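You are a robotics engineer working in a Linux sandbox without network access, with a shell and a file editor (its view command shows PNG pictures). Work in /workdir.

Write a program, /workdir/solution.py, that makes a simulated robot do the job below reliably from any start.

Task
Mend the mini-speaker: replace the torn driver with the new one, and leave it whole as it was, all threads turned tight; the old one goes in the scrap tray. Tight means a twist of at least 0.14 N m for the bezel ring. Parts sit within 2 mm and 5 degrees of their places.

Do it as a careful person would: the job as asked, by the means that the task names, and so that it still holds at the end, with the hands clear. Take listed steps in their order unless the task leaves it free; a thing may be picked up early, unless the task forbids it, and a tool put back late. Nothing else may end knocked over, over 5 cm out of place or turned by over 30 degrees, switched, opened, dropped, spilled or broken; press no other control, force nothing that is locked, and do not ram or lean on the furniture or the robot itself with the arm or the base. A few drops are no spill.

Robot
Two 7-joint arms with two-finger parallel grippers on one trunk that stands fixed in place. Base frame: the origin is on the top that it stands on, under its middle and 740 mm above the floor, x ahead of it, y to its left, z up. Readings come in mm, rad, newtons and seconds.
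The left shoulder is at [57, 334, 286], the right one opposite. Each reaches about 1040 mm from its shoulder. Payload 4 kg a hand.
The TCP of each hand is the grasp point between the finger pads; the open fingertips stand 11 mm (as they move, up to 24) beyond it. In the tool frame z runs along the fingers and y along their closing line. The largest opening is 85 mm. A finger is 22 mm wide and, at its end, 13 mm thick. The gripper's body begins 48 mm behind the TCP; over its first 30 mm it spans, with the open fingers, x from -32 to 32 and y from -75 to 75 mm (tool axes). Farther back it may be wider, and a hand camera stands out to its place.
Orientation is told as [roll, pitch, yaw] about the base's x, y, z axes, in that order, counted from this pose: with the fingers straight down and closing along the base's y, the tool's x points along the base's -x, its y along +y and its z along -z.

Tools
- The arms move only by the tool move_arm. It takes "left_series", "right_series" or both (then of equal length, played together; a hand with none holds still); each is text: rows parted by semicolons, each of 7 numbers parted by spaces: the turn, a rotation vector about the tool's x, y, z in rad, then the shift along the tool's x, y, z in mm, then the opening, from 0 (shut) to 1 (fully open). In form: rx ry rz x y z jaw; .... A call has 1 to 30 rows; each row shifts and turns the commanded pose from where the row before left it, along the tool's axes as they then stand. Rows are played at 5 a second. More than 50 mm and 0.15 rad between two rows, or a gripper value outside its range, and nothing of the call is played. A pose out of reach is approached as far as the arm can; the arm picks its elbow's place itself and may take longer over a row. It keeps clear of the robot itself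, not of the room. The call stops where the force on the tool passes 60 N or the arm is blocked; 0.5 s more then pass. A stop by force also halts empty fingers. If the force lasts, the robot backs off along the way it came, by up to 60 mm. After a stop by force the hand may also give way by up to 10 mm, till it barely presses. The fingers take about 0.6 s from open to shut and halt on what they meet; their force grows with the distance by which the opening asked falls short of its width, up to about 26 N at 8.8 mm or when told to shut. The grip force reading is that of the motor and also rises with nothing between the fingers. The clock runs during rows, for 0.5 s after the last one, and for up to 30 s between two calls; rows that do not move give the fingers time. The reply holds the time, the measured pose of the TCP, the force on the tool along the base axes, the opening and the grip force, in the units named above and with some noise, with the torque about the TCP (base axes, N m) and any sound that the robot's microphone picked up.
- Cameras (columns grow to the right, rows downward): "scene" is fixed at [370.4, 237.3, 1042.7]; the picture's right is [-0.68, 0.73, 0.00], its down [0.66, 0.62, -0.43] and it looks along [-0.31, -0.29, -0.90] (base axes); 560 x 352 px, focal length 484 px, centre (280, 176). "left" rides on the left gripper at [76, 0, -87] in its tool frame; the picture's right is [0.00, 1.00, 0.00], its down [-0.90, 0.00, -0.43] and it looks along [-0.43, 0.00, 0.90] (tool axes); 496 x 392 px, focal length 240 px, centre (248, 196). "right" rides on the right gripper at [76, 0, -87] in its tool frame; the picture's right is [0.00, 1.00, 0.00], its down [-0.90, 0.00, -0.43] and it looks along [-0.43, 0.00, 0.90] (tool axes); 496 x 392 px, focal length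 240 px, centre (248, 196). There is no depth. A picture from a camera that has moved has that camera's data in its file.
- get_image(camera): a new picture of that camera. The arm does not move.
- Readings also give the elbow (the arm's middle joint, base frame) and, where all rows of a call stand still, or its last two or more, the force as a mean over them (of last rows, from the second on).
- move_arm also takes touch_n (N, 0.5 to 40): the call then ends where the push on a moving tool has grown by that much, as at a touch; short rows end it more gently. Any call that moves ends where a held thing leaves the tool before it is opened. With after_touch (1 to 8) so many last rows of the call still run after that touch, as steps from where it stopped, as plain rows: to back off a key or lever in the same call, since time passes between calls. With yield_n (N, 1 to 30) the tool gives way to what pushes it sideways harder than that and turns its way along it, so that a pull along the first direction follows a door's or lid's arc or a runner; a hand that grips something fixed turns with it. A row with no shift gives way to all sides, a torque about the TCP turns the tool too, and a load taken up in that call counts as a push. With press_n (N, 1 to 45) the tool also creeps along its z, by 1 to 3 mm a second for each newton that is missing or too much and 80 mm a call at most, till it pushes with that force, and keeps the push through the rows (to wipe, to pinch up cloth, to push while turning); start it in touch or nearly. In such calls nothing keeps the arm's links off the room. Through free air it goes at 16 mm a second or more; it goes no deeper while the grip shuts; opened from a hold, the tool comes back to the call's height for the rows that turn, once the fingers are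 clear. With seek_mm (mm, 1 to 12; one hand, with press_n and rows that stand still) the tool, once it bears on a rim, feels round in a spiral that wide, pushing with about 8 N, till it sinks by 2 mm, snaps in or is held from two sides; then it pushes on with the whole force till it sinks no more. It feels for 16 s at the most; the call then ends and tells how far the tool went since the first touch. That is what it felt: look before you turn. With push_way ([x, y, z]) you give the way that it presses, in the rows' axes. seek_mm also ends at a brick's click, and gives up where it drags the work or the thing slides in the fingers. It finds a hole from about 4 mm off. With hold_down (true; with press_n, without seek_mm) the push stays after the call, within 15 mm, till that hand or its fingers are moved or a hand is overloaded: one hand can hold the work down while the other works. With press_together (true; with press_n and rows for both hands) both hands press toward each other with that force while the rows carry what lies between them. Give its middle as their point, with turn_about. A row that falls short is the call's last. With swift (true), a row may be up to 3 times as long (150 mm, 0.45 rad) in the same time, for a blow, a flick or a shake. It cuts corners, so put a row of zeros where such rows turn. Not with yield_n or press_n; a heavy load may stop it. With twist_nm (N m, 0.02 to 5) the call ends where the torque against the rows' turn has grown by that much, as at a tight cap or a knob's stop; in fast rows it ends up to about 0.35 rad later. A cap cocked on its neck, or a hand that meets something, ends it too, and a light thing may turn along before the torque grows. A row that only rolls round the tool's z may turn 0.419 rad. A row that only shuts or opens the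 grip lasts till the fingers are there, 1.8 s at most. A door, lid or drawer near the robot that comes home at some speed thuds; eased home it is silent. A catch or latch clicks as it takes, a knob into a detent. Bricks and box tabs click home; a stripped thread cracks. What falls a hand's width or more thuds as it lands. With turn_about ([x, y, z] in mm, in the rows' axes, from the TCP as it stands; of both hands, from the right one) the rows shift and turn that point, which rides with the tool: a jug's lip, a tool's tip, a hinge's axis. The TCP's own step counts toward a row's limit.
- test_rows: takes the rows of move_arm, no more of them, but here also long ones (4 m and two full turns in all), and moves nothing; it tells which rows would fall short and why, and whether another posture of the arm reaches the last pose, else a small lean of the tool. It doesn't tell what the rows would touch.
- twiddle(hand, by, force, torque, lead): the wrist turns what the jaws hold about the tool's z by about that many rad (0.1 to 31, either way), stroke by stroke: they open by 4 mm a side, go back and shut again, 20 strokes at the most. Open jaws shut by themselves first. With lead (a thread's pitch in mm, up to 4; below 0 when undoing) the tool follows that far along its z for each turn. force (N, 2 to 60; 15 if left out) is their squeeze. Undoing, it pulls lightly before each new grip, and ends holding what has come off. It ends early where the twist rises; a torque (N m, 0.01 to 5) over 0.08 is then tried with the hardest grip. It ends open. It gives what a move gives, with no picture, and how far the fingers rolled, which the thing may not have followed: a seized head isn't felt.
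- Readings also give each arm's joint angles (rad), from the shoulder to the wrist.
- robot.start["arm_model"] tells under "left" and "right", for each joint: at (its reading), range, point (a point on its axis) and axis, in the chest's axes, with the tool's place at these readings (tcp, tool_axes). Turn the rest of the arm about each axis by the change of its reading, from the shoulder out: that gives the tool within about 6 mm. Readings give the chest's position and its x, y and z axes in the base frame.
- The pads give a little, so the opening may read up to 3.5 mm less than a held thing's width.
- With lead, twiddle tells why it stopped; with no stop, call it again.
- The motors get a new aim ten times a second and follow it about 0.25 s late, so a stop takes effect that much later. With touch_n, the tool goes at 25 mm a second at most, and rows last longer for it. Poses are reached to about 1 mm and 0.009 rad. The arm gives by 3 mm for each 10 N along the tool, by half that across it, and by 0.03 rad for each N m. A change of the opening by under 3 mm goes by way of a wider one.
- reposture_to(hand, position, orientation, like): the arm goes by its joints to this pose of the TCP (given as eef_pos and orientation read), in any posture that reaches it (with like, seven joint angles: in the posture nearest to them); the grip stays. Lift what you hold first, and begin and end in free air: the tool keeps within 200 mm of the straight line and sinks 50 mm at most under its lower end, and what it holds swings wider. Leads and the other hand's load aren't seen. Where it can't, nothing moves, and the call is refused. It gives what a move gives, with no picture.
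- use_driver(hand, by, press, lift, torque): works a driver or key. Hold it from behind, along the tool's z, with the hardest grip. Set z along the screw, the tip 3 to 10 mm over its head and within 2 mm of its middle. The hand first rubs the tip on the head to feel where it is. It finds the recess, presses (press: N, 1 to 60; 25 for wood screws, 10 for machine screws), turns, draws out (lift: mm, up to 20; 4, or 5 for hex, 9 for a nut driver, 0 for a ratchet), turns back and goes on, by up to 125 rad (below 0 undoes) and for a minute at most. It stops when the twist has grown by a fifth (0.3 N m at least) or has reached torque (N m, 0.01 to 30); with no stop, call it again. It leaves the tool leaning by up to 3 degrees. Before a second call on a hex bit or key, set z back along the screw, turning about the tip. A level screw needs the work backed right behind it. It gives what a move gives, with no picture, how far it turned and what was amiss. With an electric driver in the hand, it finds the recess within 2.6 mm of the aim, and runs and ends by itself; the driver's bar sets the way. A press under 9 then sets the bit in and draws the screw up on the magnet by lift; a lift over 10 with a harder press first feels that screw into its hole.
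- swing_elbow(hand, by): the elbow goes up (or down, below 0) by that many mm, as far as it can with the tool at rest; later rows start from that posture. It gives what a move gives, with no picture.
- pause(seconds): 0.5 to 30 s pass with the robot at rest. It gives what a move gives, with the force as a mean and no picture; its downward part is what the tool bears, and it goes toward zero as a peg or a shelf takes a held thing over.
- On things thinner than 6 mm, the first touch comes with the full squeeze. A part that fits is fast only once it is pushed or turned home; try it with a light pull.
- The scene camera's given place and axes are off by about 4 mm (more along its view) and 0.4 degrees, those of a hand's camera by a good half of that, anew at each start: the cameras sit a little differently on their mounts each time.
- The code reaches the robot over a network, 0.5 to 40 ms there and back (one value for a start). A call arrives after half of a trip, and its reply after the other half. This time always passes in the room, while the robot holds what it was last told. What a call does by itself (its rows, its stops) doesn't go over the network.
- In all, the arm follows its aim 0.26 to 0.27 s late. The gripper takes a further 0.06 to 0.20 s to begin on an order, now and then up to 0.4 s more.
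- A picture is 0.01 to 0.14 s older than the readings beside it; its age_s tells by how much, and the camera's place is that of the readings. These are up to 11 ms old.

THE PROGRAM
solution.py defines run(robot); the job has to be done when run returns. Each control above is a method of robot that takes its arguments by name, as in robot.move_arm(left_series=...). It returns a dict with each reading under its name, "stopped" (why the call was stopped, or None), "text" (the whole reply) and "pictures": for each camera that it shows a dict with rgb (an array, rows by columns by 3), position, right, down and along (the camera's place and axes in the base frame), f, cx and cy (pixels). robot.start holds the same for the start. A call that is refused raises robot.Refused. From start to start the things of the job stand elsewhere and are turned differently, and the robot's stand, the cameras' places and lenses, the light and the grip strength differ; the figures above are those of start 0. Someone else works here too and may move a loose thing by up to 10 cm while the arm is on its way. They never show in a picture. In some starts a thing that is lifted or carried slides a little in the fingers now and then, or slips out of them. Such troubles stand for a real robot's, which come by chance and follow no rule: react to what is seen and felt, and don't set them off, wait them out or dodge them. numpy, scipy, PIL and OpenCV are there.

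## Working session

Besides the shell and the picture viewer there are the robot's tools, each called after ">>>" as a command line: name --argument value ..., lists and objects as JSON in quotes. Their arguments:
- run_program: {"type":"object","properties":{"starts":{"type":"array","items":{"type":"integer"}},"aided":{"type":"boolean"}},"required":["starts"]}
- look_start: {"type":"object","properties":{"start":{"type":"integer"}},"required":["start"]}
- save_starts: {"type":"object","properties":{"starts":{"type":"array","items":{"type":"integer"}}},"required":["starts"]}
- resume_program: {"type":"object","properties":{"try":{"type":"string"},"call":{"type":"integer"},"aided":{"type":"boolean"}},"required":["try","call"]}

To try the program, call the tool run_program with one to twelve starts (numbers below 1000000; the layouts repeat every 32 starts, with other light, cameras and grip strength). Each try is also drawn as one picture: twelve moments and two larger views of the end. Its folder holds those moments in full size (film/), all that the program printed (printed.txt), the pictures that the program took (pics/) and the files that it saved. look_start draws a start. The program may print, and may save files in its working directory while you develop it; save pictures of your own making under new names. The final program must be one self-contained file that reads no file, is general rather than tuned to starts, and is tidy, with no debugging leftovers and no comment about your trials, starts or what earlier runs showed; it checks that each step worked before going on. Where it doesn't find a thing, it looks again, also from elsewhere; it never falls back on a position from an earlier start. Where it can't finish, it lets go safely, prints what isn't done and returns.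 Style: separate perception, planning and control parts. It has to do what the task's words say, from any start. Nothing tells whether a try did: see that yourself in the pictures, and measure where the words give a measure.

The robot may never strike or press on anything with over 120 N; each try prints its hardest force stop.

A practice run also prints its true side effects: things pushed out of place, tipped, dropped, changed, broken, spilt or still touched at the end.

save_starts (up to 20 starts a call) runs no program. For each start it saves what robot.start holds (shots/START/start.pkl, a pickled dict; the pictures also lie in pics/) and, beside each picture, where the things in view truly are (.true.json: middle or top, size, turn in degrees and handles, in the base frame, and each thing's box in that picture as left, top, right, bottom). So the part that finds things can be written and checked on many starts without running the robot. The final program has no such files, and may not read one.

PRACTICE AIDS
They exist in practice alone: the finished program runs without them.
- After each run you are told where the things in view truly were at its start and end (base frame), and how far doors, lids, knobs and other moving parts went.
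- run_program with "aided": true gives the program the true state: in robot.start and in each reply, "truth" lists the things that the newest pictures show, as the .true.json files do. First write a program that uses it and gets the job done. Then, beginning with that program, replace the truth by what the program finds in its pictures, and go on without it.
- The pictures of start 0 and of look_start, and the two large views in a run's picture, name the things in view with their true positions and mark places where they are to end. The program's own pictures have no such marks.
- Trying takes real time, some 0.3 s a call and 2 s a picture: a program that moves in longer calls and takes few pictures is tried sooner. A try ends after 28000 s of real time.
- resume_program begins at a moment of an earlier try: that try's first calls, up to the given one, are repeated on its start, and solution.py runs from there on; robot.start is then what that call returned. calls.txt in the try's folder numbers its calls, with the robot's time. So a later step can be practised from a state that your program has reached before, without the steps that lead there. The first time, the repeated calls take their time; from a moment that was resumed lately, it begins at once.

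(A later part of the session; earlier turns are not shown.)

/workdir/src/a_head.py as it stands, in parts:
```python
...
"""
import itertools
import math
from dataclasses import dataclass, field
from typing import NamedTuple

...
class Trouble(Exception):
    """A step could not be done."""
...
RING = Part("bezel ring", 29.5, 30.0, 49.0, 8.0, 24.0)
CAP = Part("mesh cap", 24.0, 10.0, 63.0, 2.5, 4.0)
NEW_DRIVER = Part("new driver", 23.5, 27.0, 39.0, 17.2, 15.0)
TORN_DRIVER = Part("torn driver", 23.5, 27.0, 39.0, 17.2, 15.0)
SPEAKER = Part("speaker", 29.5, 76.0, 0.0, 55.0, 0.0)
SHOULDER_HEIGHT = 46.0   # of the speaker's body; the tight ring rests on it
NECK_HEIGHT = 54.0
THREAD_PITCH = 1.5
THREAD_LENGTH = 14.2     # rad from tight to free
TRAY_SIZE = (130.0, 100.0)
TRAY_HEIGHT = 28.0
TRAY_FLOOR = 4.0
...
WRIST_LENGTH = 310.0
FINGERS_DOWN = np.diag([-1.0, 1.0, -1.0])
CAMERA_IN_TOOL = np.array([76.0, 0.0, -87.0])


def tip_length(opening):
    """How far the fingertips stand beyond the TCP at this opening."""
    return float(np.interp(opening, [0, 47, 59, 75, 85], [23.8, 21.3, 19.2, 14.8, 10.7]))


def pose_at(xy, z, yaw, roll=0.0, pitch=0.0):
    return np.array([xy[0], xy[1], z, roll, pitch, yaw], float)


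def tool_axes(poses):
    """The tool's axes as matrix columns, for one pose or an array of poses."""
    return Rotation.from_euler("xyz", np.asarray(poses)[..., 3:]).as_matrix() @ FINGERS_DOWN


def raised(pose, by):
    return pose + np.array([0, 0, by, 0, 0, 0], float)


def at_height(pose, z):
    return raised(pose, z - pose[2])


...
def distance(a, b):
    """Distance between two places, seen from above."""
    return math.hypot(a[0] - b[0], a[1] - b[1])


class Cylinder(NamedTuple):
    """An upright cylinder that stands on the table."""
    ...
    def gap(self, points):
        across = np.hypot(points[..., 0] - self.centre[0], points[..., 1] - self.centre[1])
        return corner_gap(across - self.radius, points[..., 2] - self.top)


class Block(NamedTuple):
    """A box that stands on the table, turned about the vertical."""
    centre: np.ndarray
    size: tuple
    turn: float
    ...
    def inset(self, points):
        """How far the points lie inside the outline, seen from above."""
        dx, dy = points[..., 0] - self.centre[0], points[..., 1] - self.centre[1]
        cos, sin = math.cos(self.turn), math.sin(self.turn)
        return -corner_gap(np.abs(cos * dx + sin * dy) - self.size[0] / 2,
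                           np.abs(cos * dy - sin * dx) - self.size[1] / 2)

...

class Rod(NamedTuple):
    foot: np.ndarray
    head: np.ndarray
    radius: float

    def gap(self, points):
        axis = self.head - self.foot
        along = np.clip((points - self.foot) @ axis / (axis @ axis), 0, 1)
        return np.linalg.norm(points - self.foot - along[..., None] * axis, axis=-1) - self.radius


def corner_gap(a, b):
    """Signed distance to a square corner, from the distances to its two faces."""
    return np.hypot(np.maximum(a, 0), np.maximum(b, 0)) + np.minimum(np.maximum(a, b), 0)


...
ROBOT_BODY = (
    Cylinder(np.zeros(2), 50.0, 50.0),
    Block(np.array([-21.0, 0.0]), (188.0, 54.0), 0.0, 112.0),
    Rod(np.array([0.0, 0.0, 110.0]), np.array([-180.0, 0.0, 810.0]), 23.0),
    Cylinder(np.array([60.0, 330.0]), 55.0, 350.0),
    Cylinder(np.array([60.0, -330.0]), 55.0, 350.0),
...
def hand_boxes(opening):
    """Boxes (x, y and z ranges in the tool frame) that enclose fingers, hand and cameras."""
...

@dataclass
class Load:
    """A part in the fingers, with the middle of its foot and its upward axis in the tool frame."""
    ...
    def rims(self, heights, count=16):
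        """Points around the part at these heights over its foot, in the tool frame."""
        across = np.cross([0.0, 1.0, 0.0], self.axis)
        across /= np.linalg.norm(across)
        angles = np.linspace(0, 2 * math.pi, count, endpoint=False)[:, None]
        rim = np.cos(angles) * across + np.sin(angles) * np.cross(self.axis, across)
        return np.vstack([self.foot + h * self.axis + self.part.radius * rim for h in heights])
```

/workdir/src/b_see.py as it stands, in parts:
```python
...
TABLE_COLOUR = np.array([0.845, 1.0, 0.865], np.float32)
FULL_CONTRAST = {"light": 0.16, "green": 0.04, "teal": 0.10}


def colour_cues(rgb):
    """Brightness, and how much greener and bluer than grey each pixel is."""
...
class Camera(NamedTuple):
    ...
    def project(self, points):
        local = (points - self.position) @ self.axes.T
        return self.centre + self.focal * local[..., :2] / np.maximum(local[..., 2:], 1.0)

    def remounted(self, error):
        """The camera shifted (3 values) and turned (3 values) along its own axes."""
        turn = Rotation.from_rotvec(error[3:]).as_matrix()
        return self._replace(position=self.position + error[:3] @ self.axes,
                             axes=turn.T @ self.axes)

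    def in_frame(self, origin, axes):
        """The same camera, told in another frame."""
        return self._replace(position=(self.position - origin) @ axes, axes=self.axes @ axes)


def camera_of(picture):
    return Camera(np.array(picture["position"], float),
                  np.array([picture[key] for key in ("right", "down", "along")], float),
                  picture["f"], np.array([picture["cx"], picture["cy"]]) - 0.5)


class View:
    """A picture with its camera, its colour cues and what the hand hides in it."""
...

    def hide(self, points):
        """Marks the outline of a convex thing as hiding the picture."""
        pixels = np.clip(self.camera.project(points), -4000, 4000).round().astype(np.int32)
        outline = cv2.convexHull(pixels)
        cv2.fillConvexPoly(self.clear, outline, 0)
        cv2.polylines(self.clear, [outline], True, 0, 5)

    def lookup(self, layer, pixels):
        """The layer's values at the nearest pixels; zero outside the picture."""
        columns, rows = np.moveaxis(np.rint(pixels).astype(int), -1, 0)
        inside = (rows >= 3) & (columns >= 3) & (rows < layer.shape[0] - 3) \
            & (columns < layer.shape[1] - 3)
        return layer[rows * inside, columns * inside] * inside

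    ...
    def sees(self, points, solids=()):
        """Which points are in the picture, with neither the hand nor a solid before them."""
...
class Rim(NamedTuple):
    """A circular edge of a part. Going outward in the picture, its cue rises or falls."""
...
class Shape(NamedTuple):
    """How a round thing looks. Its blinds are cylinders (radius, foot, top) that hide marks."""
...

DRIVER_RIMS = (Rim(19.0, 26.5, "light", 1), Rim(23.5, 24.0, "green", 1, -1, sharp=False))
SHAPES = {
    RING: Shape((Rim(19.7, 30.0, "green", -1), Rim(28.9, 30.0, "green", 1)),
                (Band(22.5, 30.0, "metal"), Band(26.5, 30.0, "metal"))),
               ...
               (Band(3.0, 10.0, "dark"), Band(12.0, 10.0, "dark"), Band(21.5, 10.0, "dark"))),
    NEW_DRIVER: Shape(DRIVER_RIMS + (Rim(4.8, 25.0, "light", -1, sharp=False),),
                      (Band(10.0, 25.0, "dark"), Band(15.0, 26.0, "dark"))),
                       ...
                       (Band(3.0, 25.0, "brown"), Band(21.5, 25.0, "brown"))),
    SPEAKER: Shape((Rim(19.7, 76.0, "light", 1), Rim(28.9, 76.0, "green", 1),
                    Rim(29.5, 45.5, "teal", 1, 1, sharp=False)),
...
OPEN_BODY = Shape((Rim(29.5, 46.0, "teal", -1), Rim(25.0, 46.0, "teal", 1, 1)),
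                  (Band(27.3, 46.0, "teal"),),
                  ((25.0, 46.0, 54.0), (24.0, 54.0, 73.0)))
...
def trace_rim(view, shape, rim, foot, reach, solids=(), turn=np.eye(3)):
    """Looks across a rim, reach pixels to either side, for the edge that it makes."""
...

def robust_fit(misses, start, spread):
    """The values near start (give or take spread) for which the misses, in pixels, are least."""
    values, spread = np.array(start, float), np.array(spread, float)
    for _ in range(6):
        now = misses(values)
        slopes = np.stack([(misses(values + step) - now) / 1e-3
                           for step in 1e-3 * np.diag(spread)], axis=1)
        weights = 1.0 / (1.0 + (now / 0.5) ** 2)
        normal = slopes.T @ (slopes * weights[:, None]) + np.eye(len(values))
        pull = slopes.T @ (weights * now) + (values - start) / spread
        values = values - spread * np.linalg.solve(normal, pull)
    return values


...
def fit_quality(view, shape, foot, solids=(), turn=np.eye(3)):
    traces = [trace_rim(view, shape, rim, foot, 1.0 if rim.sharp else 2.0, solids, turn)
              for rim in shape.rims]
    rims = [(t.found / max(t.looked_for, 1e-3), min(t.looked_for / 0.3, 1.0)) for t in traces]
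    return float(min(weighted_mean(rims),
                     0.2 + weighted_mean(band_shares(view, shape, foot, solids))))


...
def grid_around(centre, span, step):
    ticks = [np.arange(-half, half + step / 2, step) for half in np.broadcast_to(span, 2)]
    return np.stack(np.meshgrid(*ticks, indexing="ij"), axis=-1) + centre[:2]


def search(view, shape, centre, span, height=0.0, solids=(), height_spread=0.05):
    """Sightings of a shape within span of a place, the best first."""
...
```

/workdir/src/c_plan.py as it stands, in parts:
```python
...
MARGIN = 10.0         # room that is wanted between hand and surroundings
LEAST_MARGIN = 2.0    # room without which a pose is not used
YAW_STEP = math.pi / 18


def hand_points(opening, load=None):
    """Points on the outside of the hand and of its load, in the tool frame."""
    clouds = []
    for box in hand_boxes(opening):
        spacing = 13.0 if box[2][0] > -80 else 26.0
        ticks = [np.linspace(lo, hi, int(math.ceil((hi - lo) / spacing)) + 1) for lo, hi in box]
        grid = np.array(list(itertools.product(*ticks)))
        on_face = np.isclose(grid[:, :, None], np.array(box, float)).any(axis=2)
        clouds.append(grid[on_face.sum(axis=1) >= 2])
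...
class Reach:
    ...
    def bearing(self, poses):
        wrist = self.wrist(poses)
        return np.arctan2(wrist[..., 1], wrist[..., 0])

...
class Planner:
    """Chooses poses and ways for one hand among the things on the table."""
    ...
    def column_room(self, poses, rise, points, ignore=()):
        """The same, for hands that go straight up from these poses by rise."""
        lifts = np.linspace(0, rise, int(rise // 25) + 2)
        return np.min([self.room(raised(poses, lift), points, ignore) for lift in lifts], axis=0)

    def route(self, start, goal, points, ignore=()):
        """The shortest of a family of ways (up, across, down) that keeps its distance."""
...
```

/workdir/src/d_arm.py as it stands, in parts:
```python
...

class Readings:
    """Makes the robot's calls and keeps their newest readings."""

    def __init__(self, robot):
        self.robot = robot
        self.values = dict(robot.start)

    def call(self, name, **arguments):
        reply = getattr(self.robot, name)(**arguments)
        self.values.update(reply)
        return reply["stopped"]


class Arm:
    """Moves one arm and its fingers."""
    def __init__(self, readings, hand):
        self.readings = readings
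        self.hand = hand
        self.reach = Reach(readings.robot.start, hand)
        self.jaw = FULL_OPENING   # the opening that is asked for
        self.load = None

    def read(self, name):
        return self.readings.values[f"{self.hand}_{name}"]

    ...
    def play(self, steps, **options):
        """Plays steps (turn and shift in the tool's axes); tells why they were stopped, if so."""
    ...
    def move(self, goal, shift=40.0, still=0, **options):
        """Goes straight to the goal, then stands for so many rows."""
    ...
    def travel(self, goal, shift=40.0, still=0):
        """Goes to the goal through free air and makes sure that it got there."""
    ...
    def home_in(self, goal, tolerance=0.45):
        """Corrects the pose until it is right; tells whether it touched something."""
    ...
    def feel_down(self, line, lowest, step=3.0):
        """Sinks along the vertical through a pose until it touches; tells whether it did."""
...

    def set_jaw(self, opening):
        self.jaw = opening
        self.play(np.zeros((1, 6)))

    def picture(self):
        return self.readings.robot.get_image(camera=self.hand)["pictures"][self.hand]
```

```bash
cd /workdir; python3 - <<'E'
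import re
p='src/b_see.py'; s=open(p).read()
s=s.replace('''DRIVER_RIMS = (Rim(19.0, 26.5, "light", 1), Rim(23.5, 24.0, "green", 1, -1, sharp=False))
SHAPES = {
    RING: Shape((Rim(19.7, 30.0, "green", -1), Rim(28.9, 30.0, "green", 1)),''','''DRIVER_RIMS = (Rim(18.65, 27.0, "light", 1), Rim(23.5, 24.0, "green", 1, -1, sharp=False))
SHAPES = {
    RING: Shape((Rim(19.7, 30.0, "green", -1), Rim(29.4, 29.3, "green", 1)),''')
s=s.replace('Rim(4.8, 25.0, "light", -1, sharp=False)','Rim(4.2, 22.0, "light", -1, sharp=False)')
s=s.replace('Rim(28.9, 76.0, "green", 1)','Rim(29.4, 75.3, "green", 1)')
s=s.replace('''    def hide(self, points):
        """Marks the outline of a convex thing as hiding the picture."""
        pixels = np.clip(self.camera.project(points), -4000, 4000).round().astype(np.int32)
        outline = cv2.convexHull(pixels)
        cv2.fillConvexPoly(self.clear, outline, 0)
        cv2.polylines(self.clear, [outline], True, 0, 5)
''','''    def with_camera(self, camera):
        view = copy.copy(self)
        view.camera = camera
        return view

    def hide(self, points):
        """Marks the outline of a convex thing as hiding the picture."""
        pixels = np.clip(self.camera.project(points), -4000, 4000).round().astype(np.int32)
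        outline = cv2.convexHull(pixels)
        self.clear = self.clear.copy()
        cv2.fillConvexPoly(self.clear, outline, 0)
        cv2.polylines(self.clear, [outline], True, 0, 5)
''')
s+='''

def find_tray(view, solids):
    """The red tray, as the rectangle that covers most red and least else; None if not seen."""
    step = 2.5
    places = grid_around(*WORK_AREA, step)
    points = np.dstack([places, np.full(places.shape[:2], TRAY_HEIGHT)])
    seen = view.sees(points)
    red = view.lookup(view.classes["red"], view.camera.project(points)) & seen
    near = ndimage.binary_dilation(red, iterations=16) & seen
    seen[near] = view.sees(points[near], solids)
    evidence = np.where(red, 1.0, -1.0).astype(np.float32) * seen
    window = grid_around(np.zeros(2), 85.0, step)
    best_score, best = 0.0, None
    for turn in np.arange(0, math.pi, math.pi / 36):
        cover = Tray(np.zeros(2), TRAY_SIZE, turn, TRAY_HEIGHT).inset(window) > 0
        scores = cv2.filter2D(evidence, -1, cover.astype(np.float32) / cover.sum(),
                              borderType=cv2.BORDER_CONSTANT)
        if scores.max() > best_score:
            best_score = scores.max()
            best = Tray(places[scores > best_score - 0.005].mean(axis=0), TRAY_SIZE, turn,
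                        TRAY_HEIGHT)
    return best if best_score > 0.4 else None


class Eye:
    """One hand's camera, and the error of its mount."""

    MOUNT_SPREAD = (3.0, 3.0, 6.0, 0.005, 0.005, 0.005)

    def __init__(self, start, hand):
        pose = np.array([*start[f"{hand}_eef_pos"], *start[f"{hand}_orientation"]], float)
        self.in_tool = camera_of(start["pictures"][hand]).in_frame(pose[:3], tool_axes(pose))
        self.error = np.zeros(6)
        self.calibrated = False

    def views(self, picture, opening, load):
        """The picture as a view of the room, and as a view of the load in the tool frame."""
        of_load = View(picture["rgb"], self.in_tool.remounted(self.error))
        for box in hand_boxes(opening)[:7]:
            of_load.hide(np.array(list(itertools.product(*box)), float))
        of_room = of_load.with_camera(of_load.camera)
        if load:
            of_room.hide(load.rims([0, load.part.height]))
        return of_room.with_camera(camera_of(picture).remounted(self.error)), of_load

    def calibrate(self, sightings, shape, height, solids):
        """Finds the mount's error from (view, foot) pairs of one thing that stood still.

        Tells whether the views then agree on the thing's place."""
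        traced = [(view.camera, trace_rim(view, shape, rim, foot, 1.5, solids))
                  for view, foot in sightings for rim in shape.rims if rim.sharp]

        def misses(values):
            foot = np.append(values[6:], height)
            return [trace.misses(camera.remounted(values[:6]), foot) for camera, trace in traced]

        place = np.mean([foot[:2] for _, foot in sightings], axis=0)
        values = robust_fit(lambda values: np.concatenate(misses(values)),
                            [*np.zeros(6), *place], [*self.MOUNT_SPREAD, 20.0, 20.0], rounds=20)
        if max(np.abs(miss).mean() for miss in misses(values) if len(miss) > 15) < 0.9:
            self.error, self.calibrated = self.error + values[:6], True
        return self.calibrated


def measure_load(view, load):
    """Where the load sits in the fingers now, with the quality of that fit."""
    shape = SHAPES[load.part]

    def frame(tilt):
        return Rotation.from_rotvec([0.0, tilt, 0.0]).as_matrix() @ FINGERS_DOWN

    values = np.append(load.foot, math.atan2(-load.axis[0], -load.axis[2]))
    expected = values.copy()
    for reach in (5.0, 3.0, 1.5):
        traces = [trace_rim(view, shape, rim, values[:3], reach, (), frame(values[3]))
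                  for rim in shape.rims if rim.sharp]
        values = robust_fit(
            lambda v: np.concatenate([t.misses(view.camera, v[:3], frame(v[3])) for t in traces]),
            expected, [3.0, 1.0, 2.0, 0.03])
    upright = view.with_camera(view.camera.in_frame(values[:3], frame(values[3])))
    return (Load(load.part, values[:3], frame(values[3])[:, 2], load.width),
            fit_quality(upright, shape, np.zeros(3)))


class TableMap:
    """Where the table was seen bare, and where something unknown stands on it."""

    STEP = 5.0
    SLOPE = 2.2       # unknown things are taken to rise this steeply, as the leaflet does
    TALLEST = 275.0

    def __init__(self):
        self.places = grid_around(np.array([200.0, 0.0]), (400.0, 500.0), self.STEP)
        self.bare = np.zeros(self.places.shape[:2], bool)
        self.covered = np.zeros_like(self.bare)
        self.explained = np.zeros_like(self.bare)
        self.depth = np.full(self.bare.shape, 1000.0)

    def note(self, view, solids):
        points = np.dstack([self.places, np.zeros(self.bare.shape)])
        framed = view.sees(points)
        green = view.lookup(view.classes["table"], view.camera.project(points)) & framed
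        self.bare |= green
        rest = framed & ~self.bare
        shaded = np.zeros_like(rest)
        shaded[rest] = ~view.sees(points[rest], solids)
        shaded = ndimage.binary_dilation(shaded, iterations=2)
        self.explained |= shaded
        self.covered |= rest & ~shaded
        unknown = ~self.bare & (self.covered | ~self.explained)
        unknown = ndimage.binary_opening(unknown, np.ones((4, 4)), border_value=1)
        self.depth = self.STEP * (ndimage.distance_transform_edt(unknown)
                                  - ndimage.distance_transform_edt(~unknown))

    def at(self, layer, points):
        cells = np.rint((points[..., :2] - self.places[0, 0]) / self.STEP).astype(int)
        cells = np.clip(cells, 0, np.array(layer.shape) - 1)
        return layer[cells[..., 0], cells[..., 1]]

    def gap(self, points):
        over = points[..., 2] - self.SLOPE * self.at(self.depth, points)
        return np.maximum(over / math.hypot(1, self.SLOPE), points[..., 2] - self.TALLEST)

    def bare_radius(self, points):
        """How far around these places the table is bare."""
        bare = ndimage.binary_closing(self.bare, np.ones((3, 3)))
        return self.at(self.STEP * ndimage.distance_transform_edt(bare), points)


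class World:
    """What is known about the things on the table; each new picture corrects it."""

    def __init__(self):
        self.stack = [TORN_DRIVER, CAP, RING]              # on the speaker, from below
        self.places = {SPEAKER: None, NEW_DRIVER: None}    # feet of what stands on the table
        self.tray = None
        self.table = TableMap()
        self.idle_hand = None

    def height_of(self, part):
        if part is not SPEAKER:
            return part.height
        return self.stack[-1].seat + self.stack[-1].height if self.stack else NECK_HEIGHT

    def shape_of(self, part):
        return OPEN_BODY if part is SPEAKER and RING not in self.stack else SHAPES[part]

    def solids(self, ignore=()):
        solids = [Cylinder(foot[:2], part.radius, foot[2] + self.height_of(part))
                  for part, foot in self.places.items() if foot is not None and part not in ignore]
        return [*ROBOT_BODY, *solids, *([self.tray] if self.tray else [])]

    def obstacles(self, ignore=()):
        return [*self.solids(ignore), self.table, *([self.idle_hand] if self.idle_hand else [])]

    def sight(self, view, part, centre, span, height_spread):
        """The part's foot, if it is seen standing free within span of this place."""
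        solids = self.solids([part])
        for foot, quality in search(view, self.shape_of(part), centre, span, 0.0, solids,
                                    height_spread):
            free = all(solid.gap(foot) > part.radius - 12 for solid in solids)
            if quality > GOOD_FIT and free:
                return foot
        return None

    def update(self, view, calibrated):
        """Corrects the places from a view, and returns the things that it shows."""
        seen = set()
        for part, foot in self.places.items():
            spread = 0.05 if calibrated else 6.0
            if part is SPEAKER and RING in self.stack:
                spread = max(spread, 2.0)
            found = None
            if foot is not None:
                top = Cylinder(foot, part.radius, self.height_of(part)).top_rim()
                in_sight = view.sees(top, self.solids([part])).mean()
                if in_sight < 0.3:
                    continue
                found = self.sight(view, part, foot, 10.0, spread)
                if found is None and in_sight < 0.9:
                    continue
            if found is None:
                found = self.sight(view, part, *WORK_AREA, spread)
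            self.places[part] = found
            if found is not None:
                seen.add(part)
        tray = find_tray(view, [solid for solid in self.solids() if solid is not self.tray])
        if tray:
            self.tray = tray
            seen.add(TRAY)
        self.table.note(view, self.solids())
        return seen
'''
s=s.replace('def robust_fit(misses, start, spread):','def robust_fit(misses, start, spread, rounds=6):').replace('''    for _ in range(6):
        now = misses(values)''','''    for _ in range(rounds):
        now = misses(values)''')
s=s.replace('''FULL_CONTRAST = {"light": 0.16, "green": 0.04, "teal": 0.10}
''','''FULL_CONTRAST = {"light": 0.16, "green": 0.04, "teal": 0.10}
GOOD_FIT = 0.72
WORK_AREA = (np.array([150.0, 0.0]), (220.0, 350.0))   # middle and half sides
''')
open(p,'w').write(s)
p='src/a_head.py'; s=open(p).read()
s=s.replace('import itertools','import copy\nimport itertools').replace('from dataclasses import dataclass, field\n','').replace('@dataclass\nclass Load:','class Load(NamedTuple):')
s=s.replace('''TRAY_SIZE =''','''TRAY = "scrap tray"
TRAY_WALL = 7.0
TRAY_SIZE =''').replace('CAMERA_IN_TOOL = np.array([76.0, 0.0, -87.0])\n','')
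s=s.replace('''        return corner_gap(across - self.radius, points[..., 2] - self.top)
''','''        return corner_gap(across - self.radius, points[..., 2] - self.top)

    def top_rim(self):
        return np.array([[self.centre[0] + self.radius * math.cos(angle),
                          self.centre[1] + self.radius * math.sin(angle), self.top]
                         for angle in np.arange(20) * math.pi / 10])
''')
s=s.replace('''class Rod(NamedTuple):''','''class Tray(Block):
    """An open box: only its walls are in the way."""

    def gap(self, points):
        beside = np.abs(self.inset(points) - TRAY_WALL / 2) - TRAY_WALL / 2
        return corner_gap(beside, points[..., 2] - self.top)


class Rod(NamedTuple):''')
open(p,'w').write(s)
p='src/c_plan.py'; s=open(p).read()
s+='''
    def best_pose(self, poses, room, cost, what):
        """The cheapest of the poses, where lack of room counts as cost."""
        if room.max() < LEAST_MARGIN:
            raise Trouble(f"the hand has no room to {what}")
        cost = cost + 0.6 * np.maximum(MARGIN - room, 0) + 0.03 * np.maximum(30 - room, 0)
        return poses[np.where(room < LEAST_MARGIN, math.inf, cost).argmin()]

    def view_cost(self, poses, target, rise):
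        """A cost for poses from above which the camera would see the target badly."""
        eyes = raised(poses, rise)[:, :3] + tool_axes(poses) @ [76.0, 0.0, -87.0]
        rim = Cylinder(target, 25.0, target[2]).top_rim()[::2]
        shares = np.linspace(0.1, 1.0, 12)[:, None, None, None]
        rays = rim + shares * (eyes[:, None] - rim)
        hidden = np.min([solid.gap(rays).min(axis=0) for solid in ROBOT_BODY], axis=0) < 2
        return 6.0 * hidden.mean(axis=1)

    def grip_pose(self, part, foot, yaw, ignore, leans=(0.0, 0.17, -0.17, 0.34, -0.34)):
        """How to grip a part whose foot is here, best at about this yaw."""
        poses = np.array([pose_at(foot, foot[2] + part.tips + 11 * abs(lean), y, pitch=lean)
                          for y in self.reach.yaws(foot) for lean in leans])
        poses[:, :3] -= tip_length(2 * part.radius) * tool_axes(poses)[..., 2]
        room = self.column_room(poses, 60.0, hand_points(grip_opening(part)), ignore)
        cost = 0.3 * np.abs(poses[:, 5] - yaw) + 20 * np.abs(poses[:, 4]) \\
            + self.view_cost(poses, foot + [0, 0, part.height], 60.0)
        return self.best_pose(poses, room, cost, f"grip the {part.name}")

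    def setting_poses(self, load, foot, lean=0.0):
        """For each yaw, the pose that has the load's foot here and the load upright.

        With a lean, the load's top leans away from the arm's shoulder by that much."""
        pitch = math.atan2(load.axis[0], -load.axis[2])
        outward = self.reach.bearing(pose_at(foot, 0, 0))
        poses = np.array([pose_at(foot, foot[2], yaw, -lean * math.sin(outward - yaw),
                                  pitch + lean * math.cos(outward - yaw))
                          for yaw in self.reach.yaws(foot)])
        poses[:, :3] -= tool_axes(poses) @ load.foot
        return poses

    def setting_room(self, poses, load, ignore=()):
        return self.column_room(poses, 50.0, hand_points(release_opening(load.part), load), ignore)

    def seating_pose(self, load, foot, yaw):
        """How to set the load on the speaker, best at about this yaw."""
        poses = self.setting_poses(load, foot)
        cost = 0.3 * np.abs(poses[:, 5] - yaw) \\
            + self.view_cost(poses, np.append(foot[:2], SHOULDER_HEIGHT), 55.0)
        room = self.column_room(poses, 50.0, hand_points(release_opening(load.part)), [SPEAKER])
        return self.best_pose(poses, room, cost, f"put the {load.part.name} on")

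    def aside_pose(self, load, near, yaw, also_for=None):
        """How to lay the load on a bare spot of the table near a place."""
        spots = grid_around(*WORK_AREA, 10.0).reshape(-1, 2)
        feet = np.column_stack([spots, np.zeros(len(spots))])
        space = np.min([self.world.table.bare_radius(feet)]
                       + [solid.gap(feet) for solid in self.world.solids()], axis=0)
        space -= load.part.radius
        upright = np.column_stack([spots, np.zeros((len(spots), 4))])
        spare = np.min([reach.spare(raised(upright, 25.0))
                        for reach in (self.reach, also_for or self.reach)], axis=0)
        cost = np.linalg.norm(spots - near[:2], axis=1) + 2.5 * np.maximum(50 - space, 0) \\
            + np.maximum(50 - spare, 0)
        usable = np.flatnonzero((space > 15) & (spare > 0))
        for index in usable[np.argsort(cost[usable])][:40]:
            poses = self.setting_poses(load, feet[index])
            room = self.setting_room(poses, load)
            if (room > MARGIN).sum() >= 3:
                return self.best_pose(poses, room, 0.3 * np.abs(poses[:, 5] - yaw), "let go")
        raise Trouble(f"there is no bare spot for the {load.part.name}")

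    def scrap_pose(self, load, yaw):
        """How to lay the load in the tray: in its middle and upright, as far as the arm allows."""
        tray = self.world.tray
        spots = grid_around(tray.centre, 24.0, 12.0).reshape(-1, 2)
        spots = spots[tray.inset(spots) > TRAY_WALL + load.part.radius + 6]
        poses, cost = [], []
        for spot, lean in itertools.product(spots, (0.0, 0.08, 0.16, 0.24, 0.32, 0.42)):
            foot = np.append(spot, TRAY_FLOOR + load.part.radius * lean)
            some = self.setting_poses(load, foot, lean)[::2]
            some = some[self.reach.spare(some) > 0]
            poses.extend(some)
            cost.extend(0.08 * distance(spot, tray.centre) + 12 * lean
                        + 0.3 * np.abs(some[:, 5] - yaw))
        if not poses:
            raise Trouble("the tray is out of reach")
        cheapest = np.argsort(cost)[:250]
        poses, cost = np.array(poses)[cheapest], np.array(cost)[cheapest]
        return self.best_pose(poses, self.setting_room(poses, load), cost, "reach into the tray")

    def turning_range(self, xy):
        """The widest range of yaws through which the fingertips can turn the ring here."""
        yaws = self.reach.yaws(xy)
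        poses = np.array([pose_at(xy, SPEAKER.height + tip_length(TURNING_OPENING), yaw)
                          for yaw in yaws])
        free = self.column_room(poses, 20.0, hand_points(TURNING_OPENING), [SPEAKER]) > 6.0
        runs, count = ndimage.label(free)
        if not count:
            return yaws[0], yaws[0]
        widest = yaws[runs == 1 + np.bincount(runs)[1:].argmax()]
        return widest[0], widest[-1]

    def roomier_place(self, foot):
        """A place close by where the speaker's ring turns through a wide range; None if here."""
        best, best_score = None, min(np.ptp(self.turning_range(foot)), 2.2)
        if best_score >= 2.2:
            return None
        for reach, angle in itertools.product((20.0, 30.0, 40.0), np.arange(12) * math.pi / 6):
            place = foot + reach * np.array([math.cos(angle), math.sin(angle), 0.0])
            space = min(solid.gap(place) for solid in self.world.obstacles([SPEAKER]))
            if space > SPEAKER.radius + 8:
                score = min(np.ptp(self.turning_range(place)), 3.2) - 0.02 * reach
                if score > best_score:
                    best, best_score = place, score
        return best
'''
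s=s.replace('''YAW_STEP = math.pi / 18
''','''YAW_STEP = math.pi / 18
TURNING_OPENING = 49.0   # the fingertips then stand on the ring's top face


def grip_opening(part):
    return 2 * part.radius + 16


def release_opening(part):
    return 2 * part.radius + 9
''')
open(p,'w').write(s)
E
cat > src/e_job.py <<'E'


class Slipped(Trouble):
    """The part that should be in the fingers is not."""


class Worker:
    """Looks, picks and places with one hand, while the other waits out of the way."""

    HOVER = 50.0   # how far over a part the hand stops to look at it

    def __init__(self, robot):
        readings = Readings(robot)
        self.arms = {hand: Arm(readings, hand) for hand in ("left", "right")}
        self.eyes = {hand: Eye(robot.start, hand) for hand in self.arms}
        self.world = World()
        self.view = self.load_view = None
        self.take(max(self.arms.values(), key=lambda arm: arm.reach.side * arm.pose[1]))

    # ----- choosing the hand

    def take(self, arm):
        self.arm, self.eye = arm, self.eyes[arm.hand]
        self.other = next(other for other in self.arms.values() if other is not arm)
        self.planner = Planner(arm.reach, self.world)
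        idle = self.other.pose[:3]
        self.world.idle_hand = Rod(idle + [0, 0, 80], idle + [0, 0, WRIST_LENGTH], 95.0)

    def park(self):
        side = self.arm.reach.side
        self.go(pose_at((420.0, 300.0 * side), 420.0, side * math.pi / 2))

    def change_hands(self):
        self.park()
        self.take(self.other)

    def ease(self, arm, things):
        """How much reach the arm has to spare for all these things.

        Over the speaker the hand must be upright; elsewhere it may lean to reach farther in."""
        spares = []
        for thing in things:
            place = self.world.tray.centre if thing is TRAY else self.world.places[thing]
            spare = arm.reach.spare(pose_at(place, 40.0, 0.0))
            spares.append(spare + {SPEAKER: 0.0, TRAY: 125.0}.get(thing, 60.0))
        return min(spares)

    def choose_hand(self, *things, enough=0.0):
        """Changes hands if only the other reaches these things; tells whether one does."""
        for thing in things:
            self.find(thing)
        own, other = self.ease(self.arm, things), self.ease(self.other, things)
        if own < enough and other > max(own, 0.0):
            self.change_hands()
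        return max(own, other) > 0

    # ----- moving and looking

    def go(self, goal, ignore=()):
        arm = self.arm
        points = hand_points(arm.opening, arm.load)
        for pose in self.planner.route(arm.pose, goal, points, ignore):
            arm.travel(pose, 30.0 if arm.load else 40.0)
            self.check_grip()
        if arm.read("elbow")[2] < 430:
            arm.readings.call("swing_elbow", hand=arm.hand, by=120)

    def check_grip(self):
        load = self.arm.load
        if load and self.arm.opening < load.width - 12:
            self.arm.load = None
            raise Slipped(f"the {load.part.name} slipped from the fingers")

    def look(self):
        """Takes a picture, corrects the world by it and returns the things that it shows."""
        self.arm.play(np.zeros((1, 6)))
        self.check_grip()
        self.view, self.load_view = self.eye.views(self.arm.picture(), self.arm.opening,
                                                   self.arm.load)
        return self.world.update(self.view, self.eye.calibrated)

    def lookouts(self):
        """Poses from which the table can be overlooked, the nearer side first."""
        side = math.copysign(1.0, self.arm.pose[1])
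        yaw = 0.3 * self.arm.reach.side
        for x, y, z, pitch in ((250, 110, 315, 0.5), (250, -110, 315, 0.5), (330, 0, 320, 0.3),
                               (170, 0, 260, 0.4)):
            yield pose_at((x, side * y), z, yaw, pitch=pitch)

    def knows(self, thing):
        return (self.world.tray if thing is TRAY else self.world.places[thing]) is not None

    def find(self, thing):
        """Looks for a thing from one lookout after the other, unless its place is known."""
        for lookout in self.lookouts():
            if self.knows(thing):
                return
            self.go(lookout)
            self.look()
        if not self.knows(thing):
            raise Trouble(f"the {getattr(thing, 'name', thing)} was not found")

    def survey(self):
        self.change_hands()
        for lookout in list(self.lookouts())[:2]:
            self.go(lookout)
            self.look()

    def calibrate(self, part):
        """Looks at a part from several sides and heights to learn how the camera is mounted."""
        for _ in range(4):
            sightings = []
            for rise, share in ((115, 0.0), (115, 1.0), (45, 1.0), (45, 0.5), (45, 0.0)):
                self.find(part)
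                foot = self.world.places[part]
                poses = np.array([pose_at(foot, self.world.height_of(part) + rise, yaw)
                                  for yaw in self.arm.reach.yaws(foot)])
                poses = poses[self.planner.room(poses, hand_points(self.arm.opening)) > 6]
                if len(poses):
                    self.go(poses[round(share * (len(poses) - 1))])
                    if part in self.look():
                        sightings.append((self.view, self.world.places[part]))
            if len(sightings) >= 3 and self.eye.calibrate(sightings, self.world.shape_of(part),
                                                          0.0, self.world.solids([part])):
                return
        raise Trouble("the hand's camera could not be calibrated")

    def hover_over(self, thing, plan):
        """Goes to the pose that plan gives for the thing's place, until it is seen to be there."""
        for _ in range(6):
            self.find(thing)
            place = self.world.places[thing]
            self.go(plan(place))
            if thing not in self.look():
                self.world.places[thing] = None
            elif distance(self.world.places[thing], place) < 6:
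                return self.world.places[thing]
        raise Trouble(f"the {thing.name} could not be seen from close by")

    # ----- picking

    def pick(self, part):
        """Grips a part, on the speaker or on the table, and lifts it clear."""
        arm, world = self.arm, self.world
        holder = SPEAKER if part in world.stack else part
        height = part.seat if holder is not part else 0.0
        leans = (0.0,) if holder is SPEAKER else (0.0, 0.17, -0.17, 0.34, -0.34)
        if not self.eye.calibrated:
            self.calibrate(holder)

        def grip_at(place):
            foot = np.append(place[:2], height)
            return self.planner.grip_pose(part, foot, arm.pose[5], [holder], leans)

        arm.set_jaw(grip_opening(part))
        place = self.hover_over(holder, lambda place: raised(grip_at(place), self.HOVER))
        grip = grip_at(place)
        self.go(raised(grip, self.HOVER))
        if arm.move(raised(grip, 3.0), touch_n=5) or arm.home_in(grip):
            arm.travel(raised(grip, self.HOVER))
            raise Slipped(f"the fingers met something beside the {part.name}")
        arm.set_jaw(0.0)
        pose = arm.pose
        if abs(arm.opening - 2 * part.radius) > 3.5:
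            arm.set_jaw(grip_opening(part))
            arm.travel(raised(grip, self.HOVER))
            raise Slipped(f"the fingers did not close on the {part.name}")
        axes = tool_axes(pose)
        foot = (np.append(place[:2], height) - pose[:3]) @ axes
        arm.load = Load(part, foot * [1, 0, 1], axes[2] * [1, 0, 1], arm.opening)
        if holder is part:
            del world.places[part]
        else:
            world.stack.remove(part)
        arm.ease_up(grip, 6.0 if holder is part else part.lead_in + 4)
        self.check_grip()

    # ----- placing

    def let_go(self):
        """Opens the fingers around the load and draws them up and away from it."""
        arm = self.arm
        part, pose = arm.load.part, arm.pose
        foot = pose[:3] + tool_axes(pose) @ arm.load.foot
        arm.set_jaw(release_opening(part))
        arm.load = None
        arm.ease_up(pose, part.height - part.tips + 2)
        return foot

    def set_down(self, pose):
        """Lowers the load until it stands, about at this pose, and lets go of it."""
        arm = self.arm
        self.go(raised(pose, 12.0))
        if not arm.feel_down(pose, pose[2] - 4.0, step=4.0):
            self.check_grip()
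        return self.let_go()

    def lay_aside(self, also_for=None):
        arm, part = self.arm, self.arm.load.part
        pose = self.planner.aside_pose(arm.load, arm.pose, arm.pose[5], also_for)
        foot = self.set_down(pose)
        self.world.places[part] = foot * [1, 1, 0]
        self.go(raised(pose, self.HOVER))
        if part not in self.look():
            self.world.places[part] = None

    def lay_in_tray(self):
        arm, world = self.arm, self.world
        for _ in range(4):
            self.find(TRAY)
            before = world.tray
            pose = self.planner.scrap_pose(arm.load, arm.pose[5])
            self.go(raised(pose, 75.0))
            if TRAY not in self.look():
                world.tray = None
            elif distance(world.tray.centre, before.centre) < 8:
                self.set_down(pose)
                self.go(raised(pose, 65.0))
                self.look()
                return
        raise Trouble("the tray could not be seen from close by")

    def seat(self):
        """Lowers the load into its seat on the speaker."""
        arm, world, part = self.arm, self.world, self.arm.load.part

        def pose_over(place):
            return self.planner.seating_pose(arm.load, np.append(place[:2], part.seat), arm.pose[5])

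        rise = 75.0 if part is RING else 55.0
        for _ in range(4):
            place = self.hover_over(SPEAKER, lambda place: raised(pose_over(place), rise))
            load, quality = measure_load(self.load_view, arm.load)
            note("load", part.name, arm.load.foot, load.foot, arm.load.axis, load.axis, quality)
            pose = pose_over(place)
            self.go(raised(pose, part.lead_in + 12), [SPEAKER])
            arm.home_in(raised(pose, part.lead_in + 3))
            arm.feel_down(pose, pose[2] - 4.0)
            note("seat", part.name, arm.pose[:3] - pose[:3], arm.push)
            self.check_grip()
            if arm.pose[2] < pose[2] + 1.8:
                self.let_go()
                world.stack.append(part)
                self.go(raised(pose, self.HOVER), [SPEAKER])
                self.look()
                return
            arm.ease_up(pose, pose[2] + part.lead_in + 4 - arm.pose[2])
        raise Trouble(f"the {part.name} does not go into its seat")

    # ----- turning the ring

    def touch_ring(self, sense):
        """Sets the fingertips on the ring for a stroke (sense 1 unscrews, -1 screws down).

        Returns the height of the ring's top and the turn that there is room for."""
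        arm = self.arm
        tips = tip_length(TURNING_OPENING)

        def stroke_start(place):
            low, high = self.planner.turning_range(place)
            return pose_at(place, SPEAKER.height + tips + 18.0, low if sense > 0 else high)

        self.choose_hand(SPEAKER)
        arm = self.arm
        if not self.eye.calibrated:
            self.calibrate(SPEAKER)
        if arm.jaw != TURNING_OPENING:
            arm.set_jaw(TURNING_OPENING)
        place = self.hover_over(SPEAKER, stroke_start)
        room = np.ptp(self.planner.turning_range(place))
        if room < 0.3:
            raise Trouble("the hand has no room to turn the ring")
        line = at_height(stroke_start(place), SPEAKER.height + place[2] + tips)
        self.go(raised(line, 15.0), [SPEAKER])
        if not arm.home_in(raised(line, 3.0)) and not arm.feel_down(line, line[2] - 6.0, 2.0):
            raise Trouble("the fingertips do not find the ring")
        arm.press(LIGHT_PRESS)
        note("ring", place, arm.pose[2] - tips, room, arm.push)
        return arm.pose[2] - tips, room


LIGHT_PRESS = 14.0
FIRM_PRESS = 33.0
SNUG_TWIST = 0.09
TIGHT_TWIST = 0.22


class Repair:
    """The steps of the job, in their order."""

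    def __init__(self, robot):
        self.worker = Worker(robot)
        self.world = self.worker.world
        self.tight_height = None

    def steps(self):
        worker = self.worker
        return [("find the parts", self.prepare),
                ("unscrew the bezel ring", self.unscrew),
                ("take off the bezel ring", lambda: self.bring(RING, worker.lay_aside)),
                ("take off the mesh cap", lambda: self.bring(CAP, worker.lay_aside)),
                ("scrap the torn driver", lambda: self.bring(TORN_DRIVER, worker.lay_in_tray)),
                ("fit the new driver", lambda: self.bring(NEW_DRIVER, worker.seat)),
                ("fit the mesh cap", lambda: self.bring(CAP, worker.seat)),
                ("fit the bezel ring", lambda: self.bring(RING, worker.seat)),
                ("screw the bezel ring tight", self.screw_tight)]

    def prepare(self):
        worker = self.worker
        worker.survey()
        worker.choose_hand(SPEAKER, NEW_DRIVER, TRAY, enough=25.0)
        worker.calibrate(SPEAKER)
        worker.look()
        place = worker.planner.roomier_place(self.world.places[SPEAKER] * [1, 1, 0])
        note("hand", worker.arm.hand, "mount", worker.eye.error, "shift to", place)
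        if place is not None:
            worker.pick(SPEAKER)
            poses = worker.planner.setting_poses(worker.arm.load, place)
            pose = poses[np.abs(poses[:, 5] - worker.arm.pose[5]).argmin()]
            worker.arm.travel(raised(pose, 5.0), 10.0)
            worker.arm.feel_down(pose, pose[2] - 3.0)
            self.world.places[SPEAKER] = worker.let_go() * [1, 1, 0]
            worker.arm.travel(raised(pose, 42.0))

    def bring(self, part, deliver):
        worker = self.worker
        for _ in range(5):
            try:
                worker.pick(part)
                deliver()
                return
            except Slipped as slip:
                note("slipped", slip)
                if part not in self.world.stack and part not in self.world.places:
                    self.world.places[part] = None
        raise Trouble(f"the {part.name} could not be held")

    def unscrew(self):
        worker, turned = self.worker, 0.0
        for _ in range(30):
            height, room = worker.touch_ring(1)
            arm = worker.arm
            self.tight_height = self.tight_height or height
            if height < self.tight_height + 0.3:
                arm.press(FIRM_PRESS)
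                turned = arm.turn(min(room, 0.8), 0.14)
                room -= turned
                arm.press(LIGHT_PRESS)
            turned += arm.turn(min(room, THREAD_LENGTH + 0.6 - turned), 0.2)
            note("turned", turned, arm.pose[2] - tip_length(TURNING_OPENING), arm.read("moment"))
            arm.lift_off()
            if turned > THREAD_LENGTH + 0.4:
                return
        raise Trouble("the ring does not come loose")

    def screw_tight(self):
        worker, snug, firm_stops = self.worker, False, 0
        for _ in range(30):
            height, room = worker.touch_ring(-1)
            arm = worker.arm
            if snug:
                arm.press(FIRM_PRESS)
                turned = arm.turn(-min(room, 1.0), 0.04, TIGHT_TWIST)
            else:
                turned = arm.turn(-room, 0.2, SNUG_TWIST)
            note("turned", turned, arm.resisted, arm.read("moment"), height - self.tight_height)
            firm_stops += snug and arm.resisted
            snug = snug or arm.resisted
            arm.lift_off()
            if firm_stops == 2:
                return
        raise Trouble("the ring does not get tight")

    def withdraw(self):
        worker = self.worker
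        worker.go(raised(worker.arm.pose, 40.0))
        worker.look()


def run(robot):
    repair = Repair(robot)
    steps = repair.steps()
    try:
        while steps:
            steps[0][1]()
            note("done", steps.pop(0)[0])
    except (Trouble, robot.Refused) as trouble:
        print(f"Stopped: {trouble}. Not done: {'; '.join(name for name, _ in steps)}.")
    else:
        repair.withdraw()
E
python3 - <<'E'
p='/workdir/src/d_arm.py'; s=open(p).read()
s=s.replace('''    def set_jaw(self''','''    def ease_up(self, line, rise):
        """Rises along the vertical through a pose, in steps that keep close to it."""
        for z in np.linspace(0, rise, math.ceil(rise / 6) + 1)[1:] + self.pose[2]:
            if self.move(at_height(line, z), shift=3.0):
                raise Trouble(f"the {self.hand} hand is caught")

    def press(self, force):
        """Bears down with about this force, by pushing against the arm's own give."""
        for _ in range(4):
            missing = force - self.push
            if abs(missing) < 2.0:
                break
            rows = math.ceil(abs(missing) / STIFFNESS / 2)
            self.play([[0, 0, 0, 0, 0, missing / STIFFNESS / rows]] * rows)

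    def lift_off(self):
        rise = max(self.push, 0.0) / STIFFNESS + 12.0
        rows = math.ceil(rise / 4)
        self.play([[0, 0, 0, 0, 0, -rise / rows]] * rows)

    def turn(self, angle, step, twist=None):
        """Turns about the vertical as a ring on its thread does; returns how far it got."""
        if abs(angle) < 0.05:
            return 0.0
        before, rows = self.pose[5], math.ceil(abs(angle) / step)
        row = [0, 0, -angle / rows, 0, 0, -angle / rows * THREAD_PITCH / (2 * math.pi)]
        stopped = self.play([row] * rows, **({"twist_nm": twist} if twist else {}))
        self.resisted = bool(stopped) and "torque" in stopped
        return self.pose[5] - before

    def set_jaw(self''').replace('''        self.load = None

    def read''','''        self.load = None
        self.resisted = False     # whether the last turn ended at its twist

    def read''').replace('''class Readings:''','''STIFFNESS = 2.5   # N for each mm that the tool is sent into what it touches


class Readings:''')
open(p,'w').write(s)
E
cat > dev/hooks.py <<'E'


# ---- development hooks
import pickle as _pk, traceback as _tb
np.set_printoptions(precision=2,suppress=True,linewidth=200)
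_LOG=[]; _T={}; _F=open('notes.txt','w'); _ST={}
def note(*a):
    t=_ST['rd'].values['time'] if 'rd' in _ST else 0
    print('%6.1f'%t,*[('%.2f'%x if isinstance(x,float) else x) for x in a],file=_F,flush=True)
_ri=Readings.__init__
def _init(self,robot): _ri(self,robot); _ST['rd']=self
Readings.__init__=_init
_rc=Readings.call
_C=open('trace.txt','w')
def _call(self,name,**k):
    r=_rc(self,name,**k); h='left' if 'left_series' in k or k.get('hand')=='left' else 'right'; v=self.values
    print(v['time'],h[0],v[h+'_eef_pos'],v[h+'_orientation'],'F',v[h+'_wrist_force'],'M',v[h+'_moment'][2],'w',v[h+'_width'],'el',round(v[h+'_elbow'][2]),{a:b for a,b in k.items() if 'series' not in a},(r or '')[:80],
          ' / '.join(l for l in v['text'].split('\n') if not l.startswith(('left','right','chest','time','stopped'))),file=_C,flush=True)
    return r
Readings.call=_call
def _picture(self):
    r=self.readings.robot.get_image(camera=self.hand); _ST['pic']=dict(r['pictures'][self.hand]); _ST['truth']=r.get('truth',[])
    return r['pictures'][self.hand]
Arm.picture=_picture
_look=Worker.look
_NAMES={'speaker':'mini-speaker body'}
def _wlook(self):
    before={p.name:v for p,v in self.world.places.items()}; stack=[p.name for p in self.world.stack]
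    seen=_look(self); T={t['name']:t for t in _ST['truth']}; o=[]
    for p,v in self.world.places.items():
        t=T.get(_NAMES.get(p.name,p.name))
        if p in seen: o.append('%s %s'%(p.name[:4],np.round(v,1))+(' err %s'%np.round(v[:2]-t['centre'][:2],1) if t else ''))
        elif v is None: o.append(p.name[:4]+' LOST')
    if TRAY in seen: o.append('tray %s'%np.round(self.world.tray.centre))
    for n,t in T.items():
        if 'centre' in t and any(k in n for k in('body','bezel','cap','new d','torn d')) and t.get('tilt',0)>4: o.append('TILT %s %s %s'%(n,t['centre'],t['tilt']))
    note('look',len(_LOG),*o)
    ld=self.arm.load
    _LOG.append(dict(pic=_ST['pic'],truth=_ST['truth'],hand=self.arm.hand,pose=self.arm.pose,opening=self.arm.opening,error=self.eye.error.copy(),calibrated=self.eye.calibrated,
        load=ld and (ld.part.name,ld.foot,ld.axis,ld.width),before=before,stack=stack,after={p.name:v for p,v in self.world.places.items()},time=self.arm.readings.values['time'],in_tool=tuple(self.eye.in_tool)))
    return seen
Worker.look=_wlook
_run=run
def run(robot):
    _ti=Trouble.__init__
    def ti(self,*a): _ti(self,*a); note('TROUBLE',*a,[f.name for f in _tb.extract_stack()[-6:-1]])
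    Trouble.__init__=ti
    try: _run(robot)
    finally: _pk.dump(_LOG,open('log.pkl','wb'))
E
cat > dev/build.sh <<'E'
cd /workdir; cat src/[a-e]_*.py dev/hooks.py > solution.py; python3 -m py_compile solution.py
E
sh dev/build.sh
```

```text
(no output)
```

>>> run_program --starts '[8]' --aided true

```text
start 8: the program ran to its end; ended at 218 s after 189 calls; force stops 0; side effects: can torn is still touched; picture: runs/020_start8/film.png
truly, at the start (base frame, mm): mini-speaker body middle [149.0, -36.0, 27.0], turned -46.0 degrees; new driver middle [130.0, -205.0, 14.0], turned 173.0 degrees; mesh cap middle [149.0, -36.0, 68.0], turned -46.0 degrees; bezel ring middle [149.0, -36.0, 61.0], turned -46.0 degrees; torn driver middle [149.0, -36.0, 53.0], turned -46.0 degrees; can scrap top [120.0, 110.0, 4.0], turned -90.0 degrees; leaflet middle [418.0, -31.0, 133.0], turned -87.0 degrees; lid middle [550.0, -480.0, 153.0], turned -70.0 degrees; penetrating oil can middle [550.0, -480.0, 81.0], turned -70.0 degrees; glue bottle middle [550.0, 320.0, 88.0], turned -90.0 degrees
truly, at the end (base frame, mm): mini-speaker body middle [146.0, -42.0, 27.0], turned -42.0 degrees; new driver middle [130.0, -205.0, 14.0], turned 173.0 degrees; mesh cap middle [240.0, 1.0, 5.0], turned -43.0 degrees; bezel ring middle [231.0, -110.0, 15.0], turned 56.0 degrees; torn driver middle [146.0, -42.0, 71.0], turned -43.0 degrees; can scrap top [120.0, 110.0, 4.0], turned -90.0 degrees; scrap tray middle [120.0, 110.0, 14.0], turned -90.0 degrees; leaflet middle [418.0, -31.0, 133.0], turned -87.0 degrees; lid middle [550.0, -480.0, 153.0], turned -70.0 degrees; penetrating oil can middle [550.0, -480.0, 81.0], turned -70.0 degrees; cross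 screwdriver middle [250.0, 369.0, 101.0], turned -90.0 degrees
Stopped: the hand has no room to reach into the tray. Not done: scrap the torn driver; fit the new driver; fit the mesh cap; fit the bezel ring; screw the bezel ring tight.
```

```bash
cd /workdir; cat $(ls -d runs/* | tail -1)/notes.txt
```

```text
   7.5 look 0 spea [150.3 -37.8  -0. ] err [ 1.3 -1.8] new  [ 131.9 -206.2    1.7] err [ 1.9 -1.2] tray [122. 108.]
  13.6 look 1 spea [149.2 -37.5  -0.8] err [ 0.2 -1.5] new  [ 130.2 -207.    -2.7] err [ 0.2 -2. ] tray [121. 108.]
  18.9 look 2 spea [148.6 -37.8   0.3] err [-0.4 -1.8] tray [120. 108.]
  28.2 look 3 spea [147.7 -36.8   0.9] err [-1.3 -0.8] new  [ 129.2 -204.7    2.5] err [-0.8  0.3] tray [119. 109.]
  31.0 look 4 spea [148.  -36.6   1.3] err [-1.  -0.6] new  [ 130.2 -202.7    4. ] err [0.2 2.3] tray [119. 108.]
  36.9 look 5 spea [149.1 -36.5   1. ] err [ 0.1 -0.5]
  42.4 look 6 spea [148.4 -37.6   1.3] err [-0.6 -1.6]
  43.7 look 7 spea [148.5 -36.9   0. ] err [-0.5 -0.9]
  43.7 hand left mount [ 0.52 -0.87  0.77  0.   -0.    0.  ] shift to None
  43.7 done find the parts
  47.5 look 8 spea [148.6 -37.1   0.1] err [-0.4 -1.1]
  54.9 ring [148.61 -37.12   0.12] 75.45 4.36 14.30
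  67.1 turned 4.36 76.25 [0.14, 0.1, -0.02]
  77.4 look 9 spea [147.8 -38.9   1.1] err [-0.2 -0.9]
  87.9 ring [147.77 -38.9    1.11] 76.65 4.36 13.60
  92.8 turned 8.72 77.55 [0.21, 0.05, -0.02]
 103.1 look 10 spea [147.8 -39.4   1.9] err [-0.2 -0.4]
 114.8 ring [147.79 -39.39   1.95] 77.45 4.36 14.60
 119.9 turned 13.09 78.45 [0.22, 0.01, -0.02]
 130.2 look 11 spea [145.4 -41.2   3.3] err [-0.6 -1.2]
 139.8 ring [145.43 -41.2    3.27] 78.65 4.36 12.30
 142.1 turned 14.80 78.35 [0.24, 0.15, -0.06]
 143.4 done unscrew the bezel ring
 147.2 look 12 spea [145.5 -41.7   2.8] err [-0.5 -0.7] new  [ 130.2 -206.     0. ] err [ 0.2 -1. ] tray [120. 106.]
 177.0 look 13 spea [145.5 -42.   -0. ] err [-0.5 -1. ] new  [ 130.2 -205.8    0. ] err [ 0.2 -0.8] beze [ 230.6 -110.9    0. ] err [-0.4 -0.9]
 177.0 done take off the bezel ring
 181.8 look 14 spea [145.5 -41.9  -0. ] err [-0.5 -0.9] new  [ 130. -206.    0.] err [-0. -1.] beze [ 230.3 -110.8    0. ] err [-0.7 -0.8] tray [119. 108.]
 202.3 look 15 spea [145.6 -41.9  -0. ] err [-0.4 -0.9] beze [ 230.8 -111.     0. ] err [-0.2 -1. ] mesh [239.9  -0.1  -0. ] err [-0.1 -1.1]
 202.3 done take off the mesh cap
 206.8 look 16 spea [145.6 -42.   -0. ] err [-0.4 -1. ] new  [ 130.1 -206.     0. ] err [ 0.1 -1. ] beze [ 230.2 -110.6    0. ] err [-0.8 -0.6] mesh [239.6   0.   -0. ] err [-0.4 -1. ] tray [120. 105.]
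 217.7 TROUBLE the hand has no room to reach into the tray ['<lambda>', 'bring', 'lay_in_tray', 'scrap_pose', 'best_pose']
```

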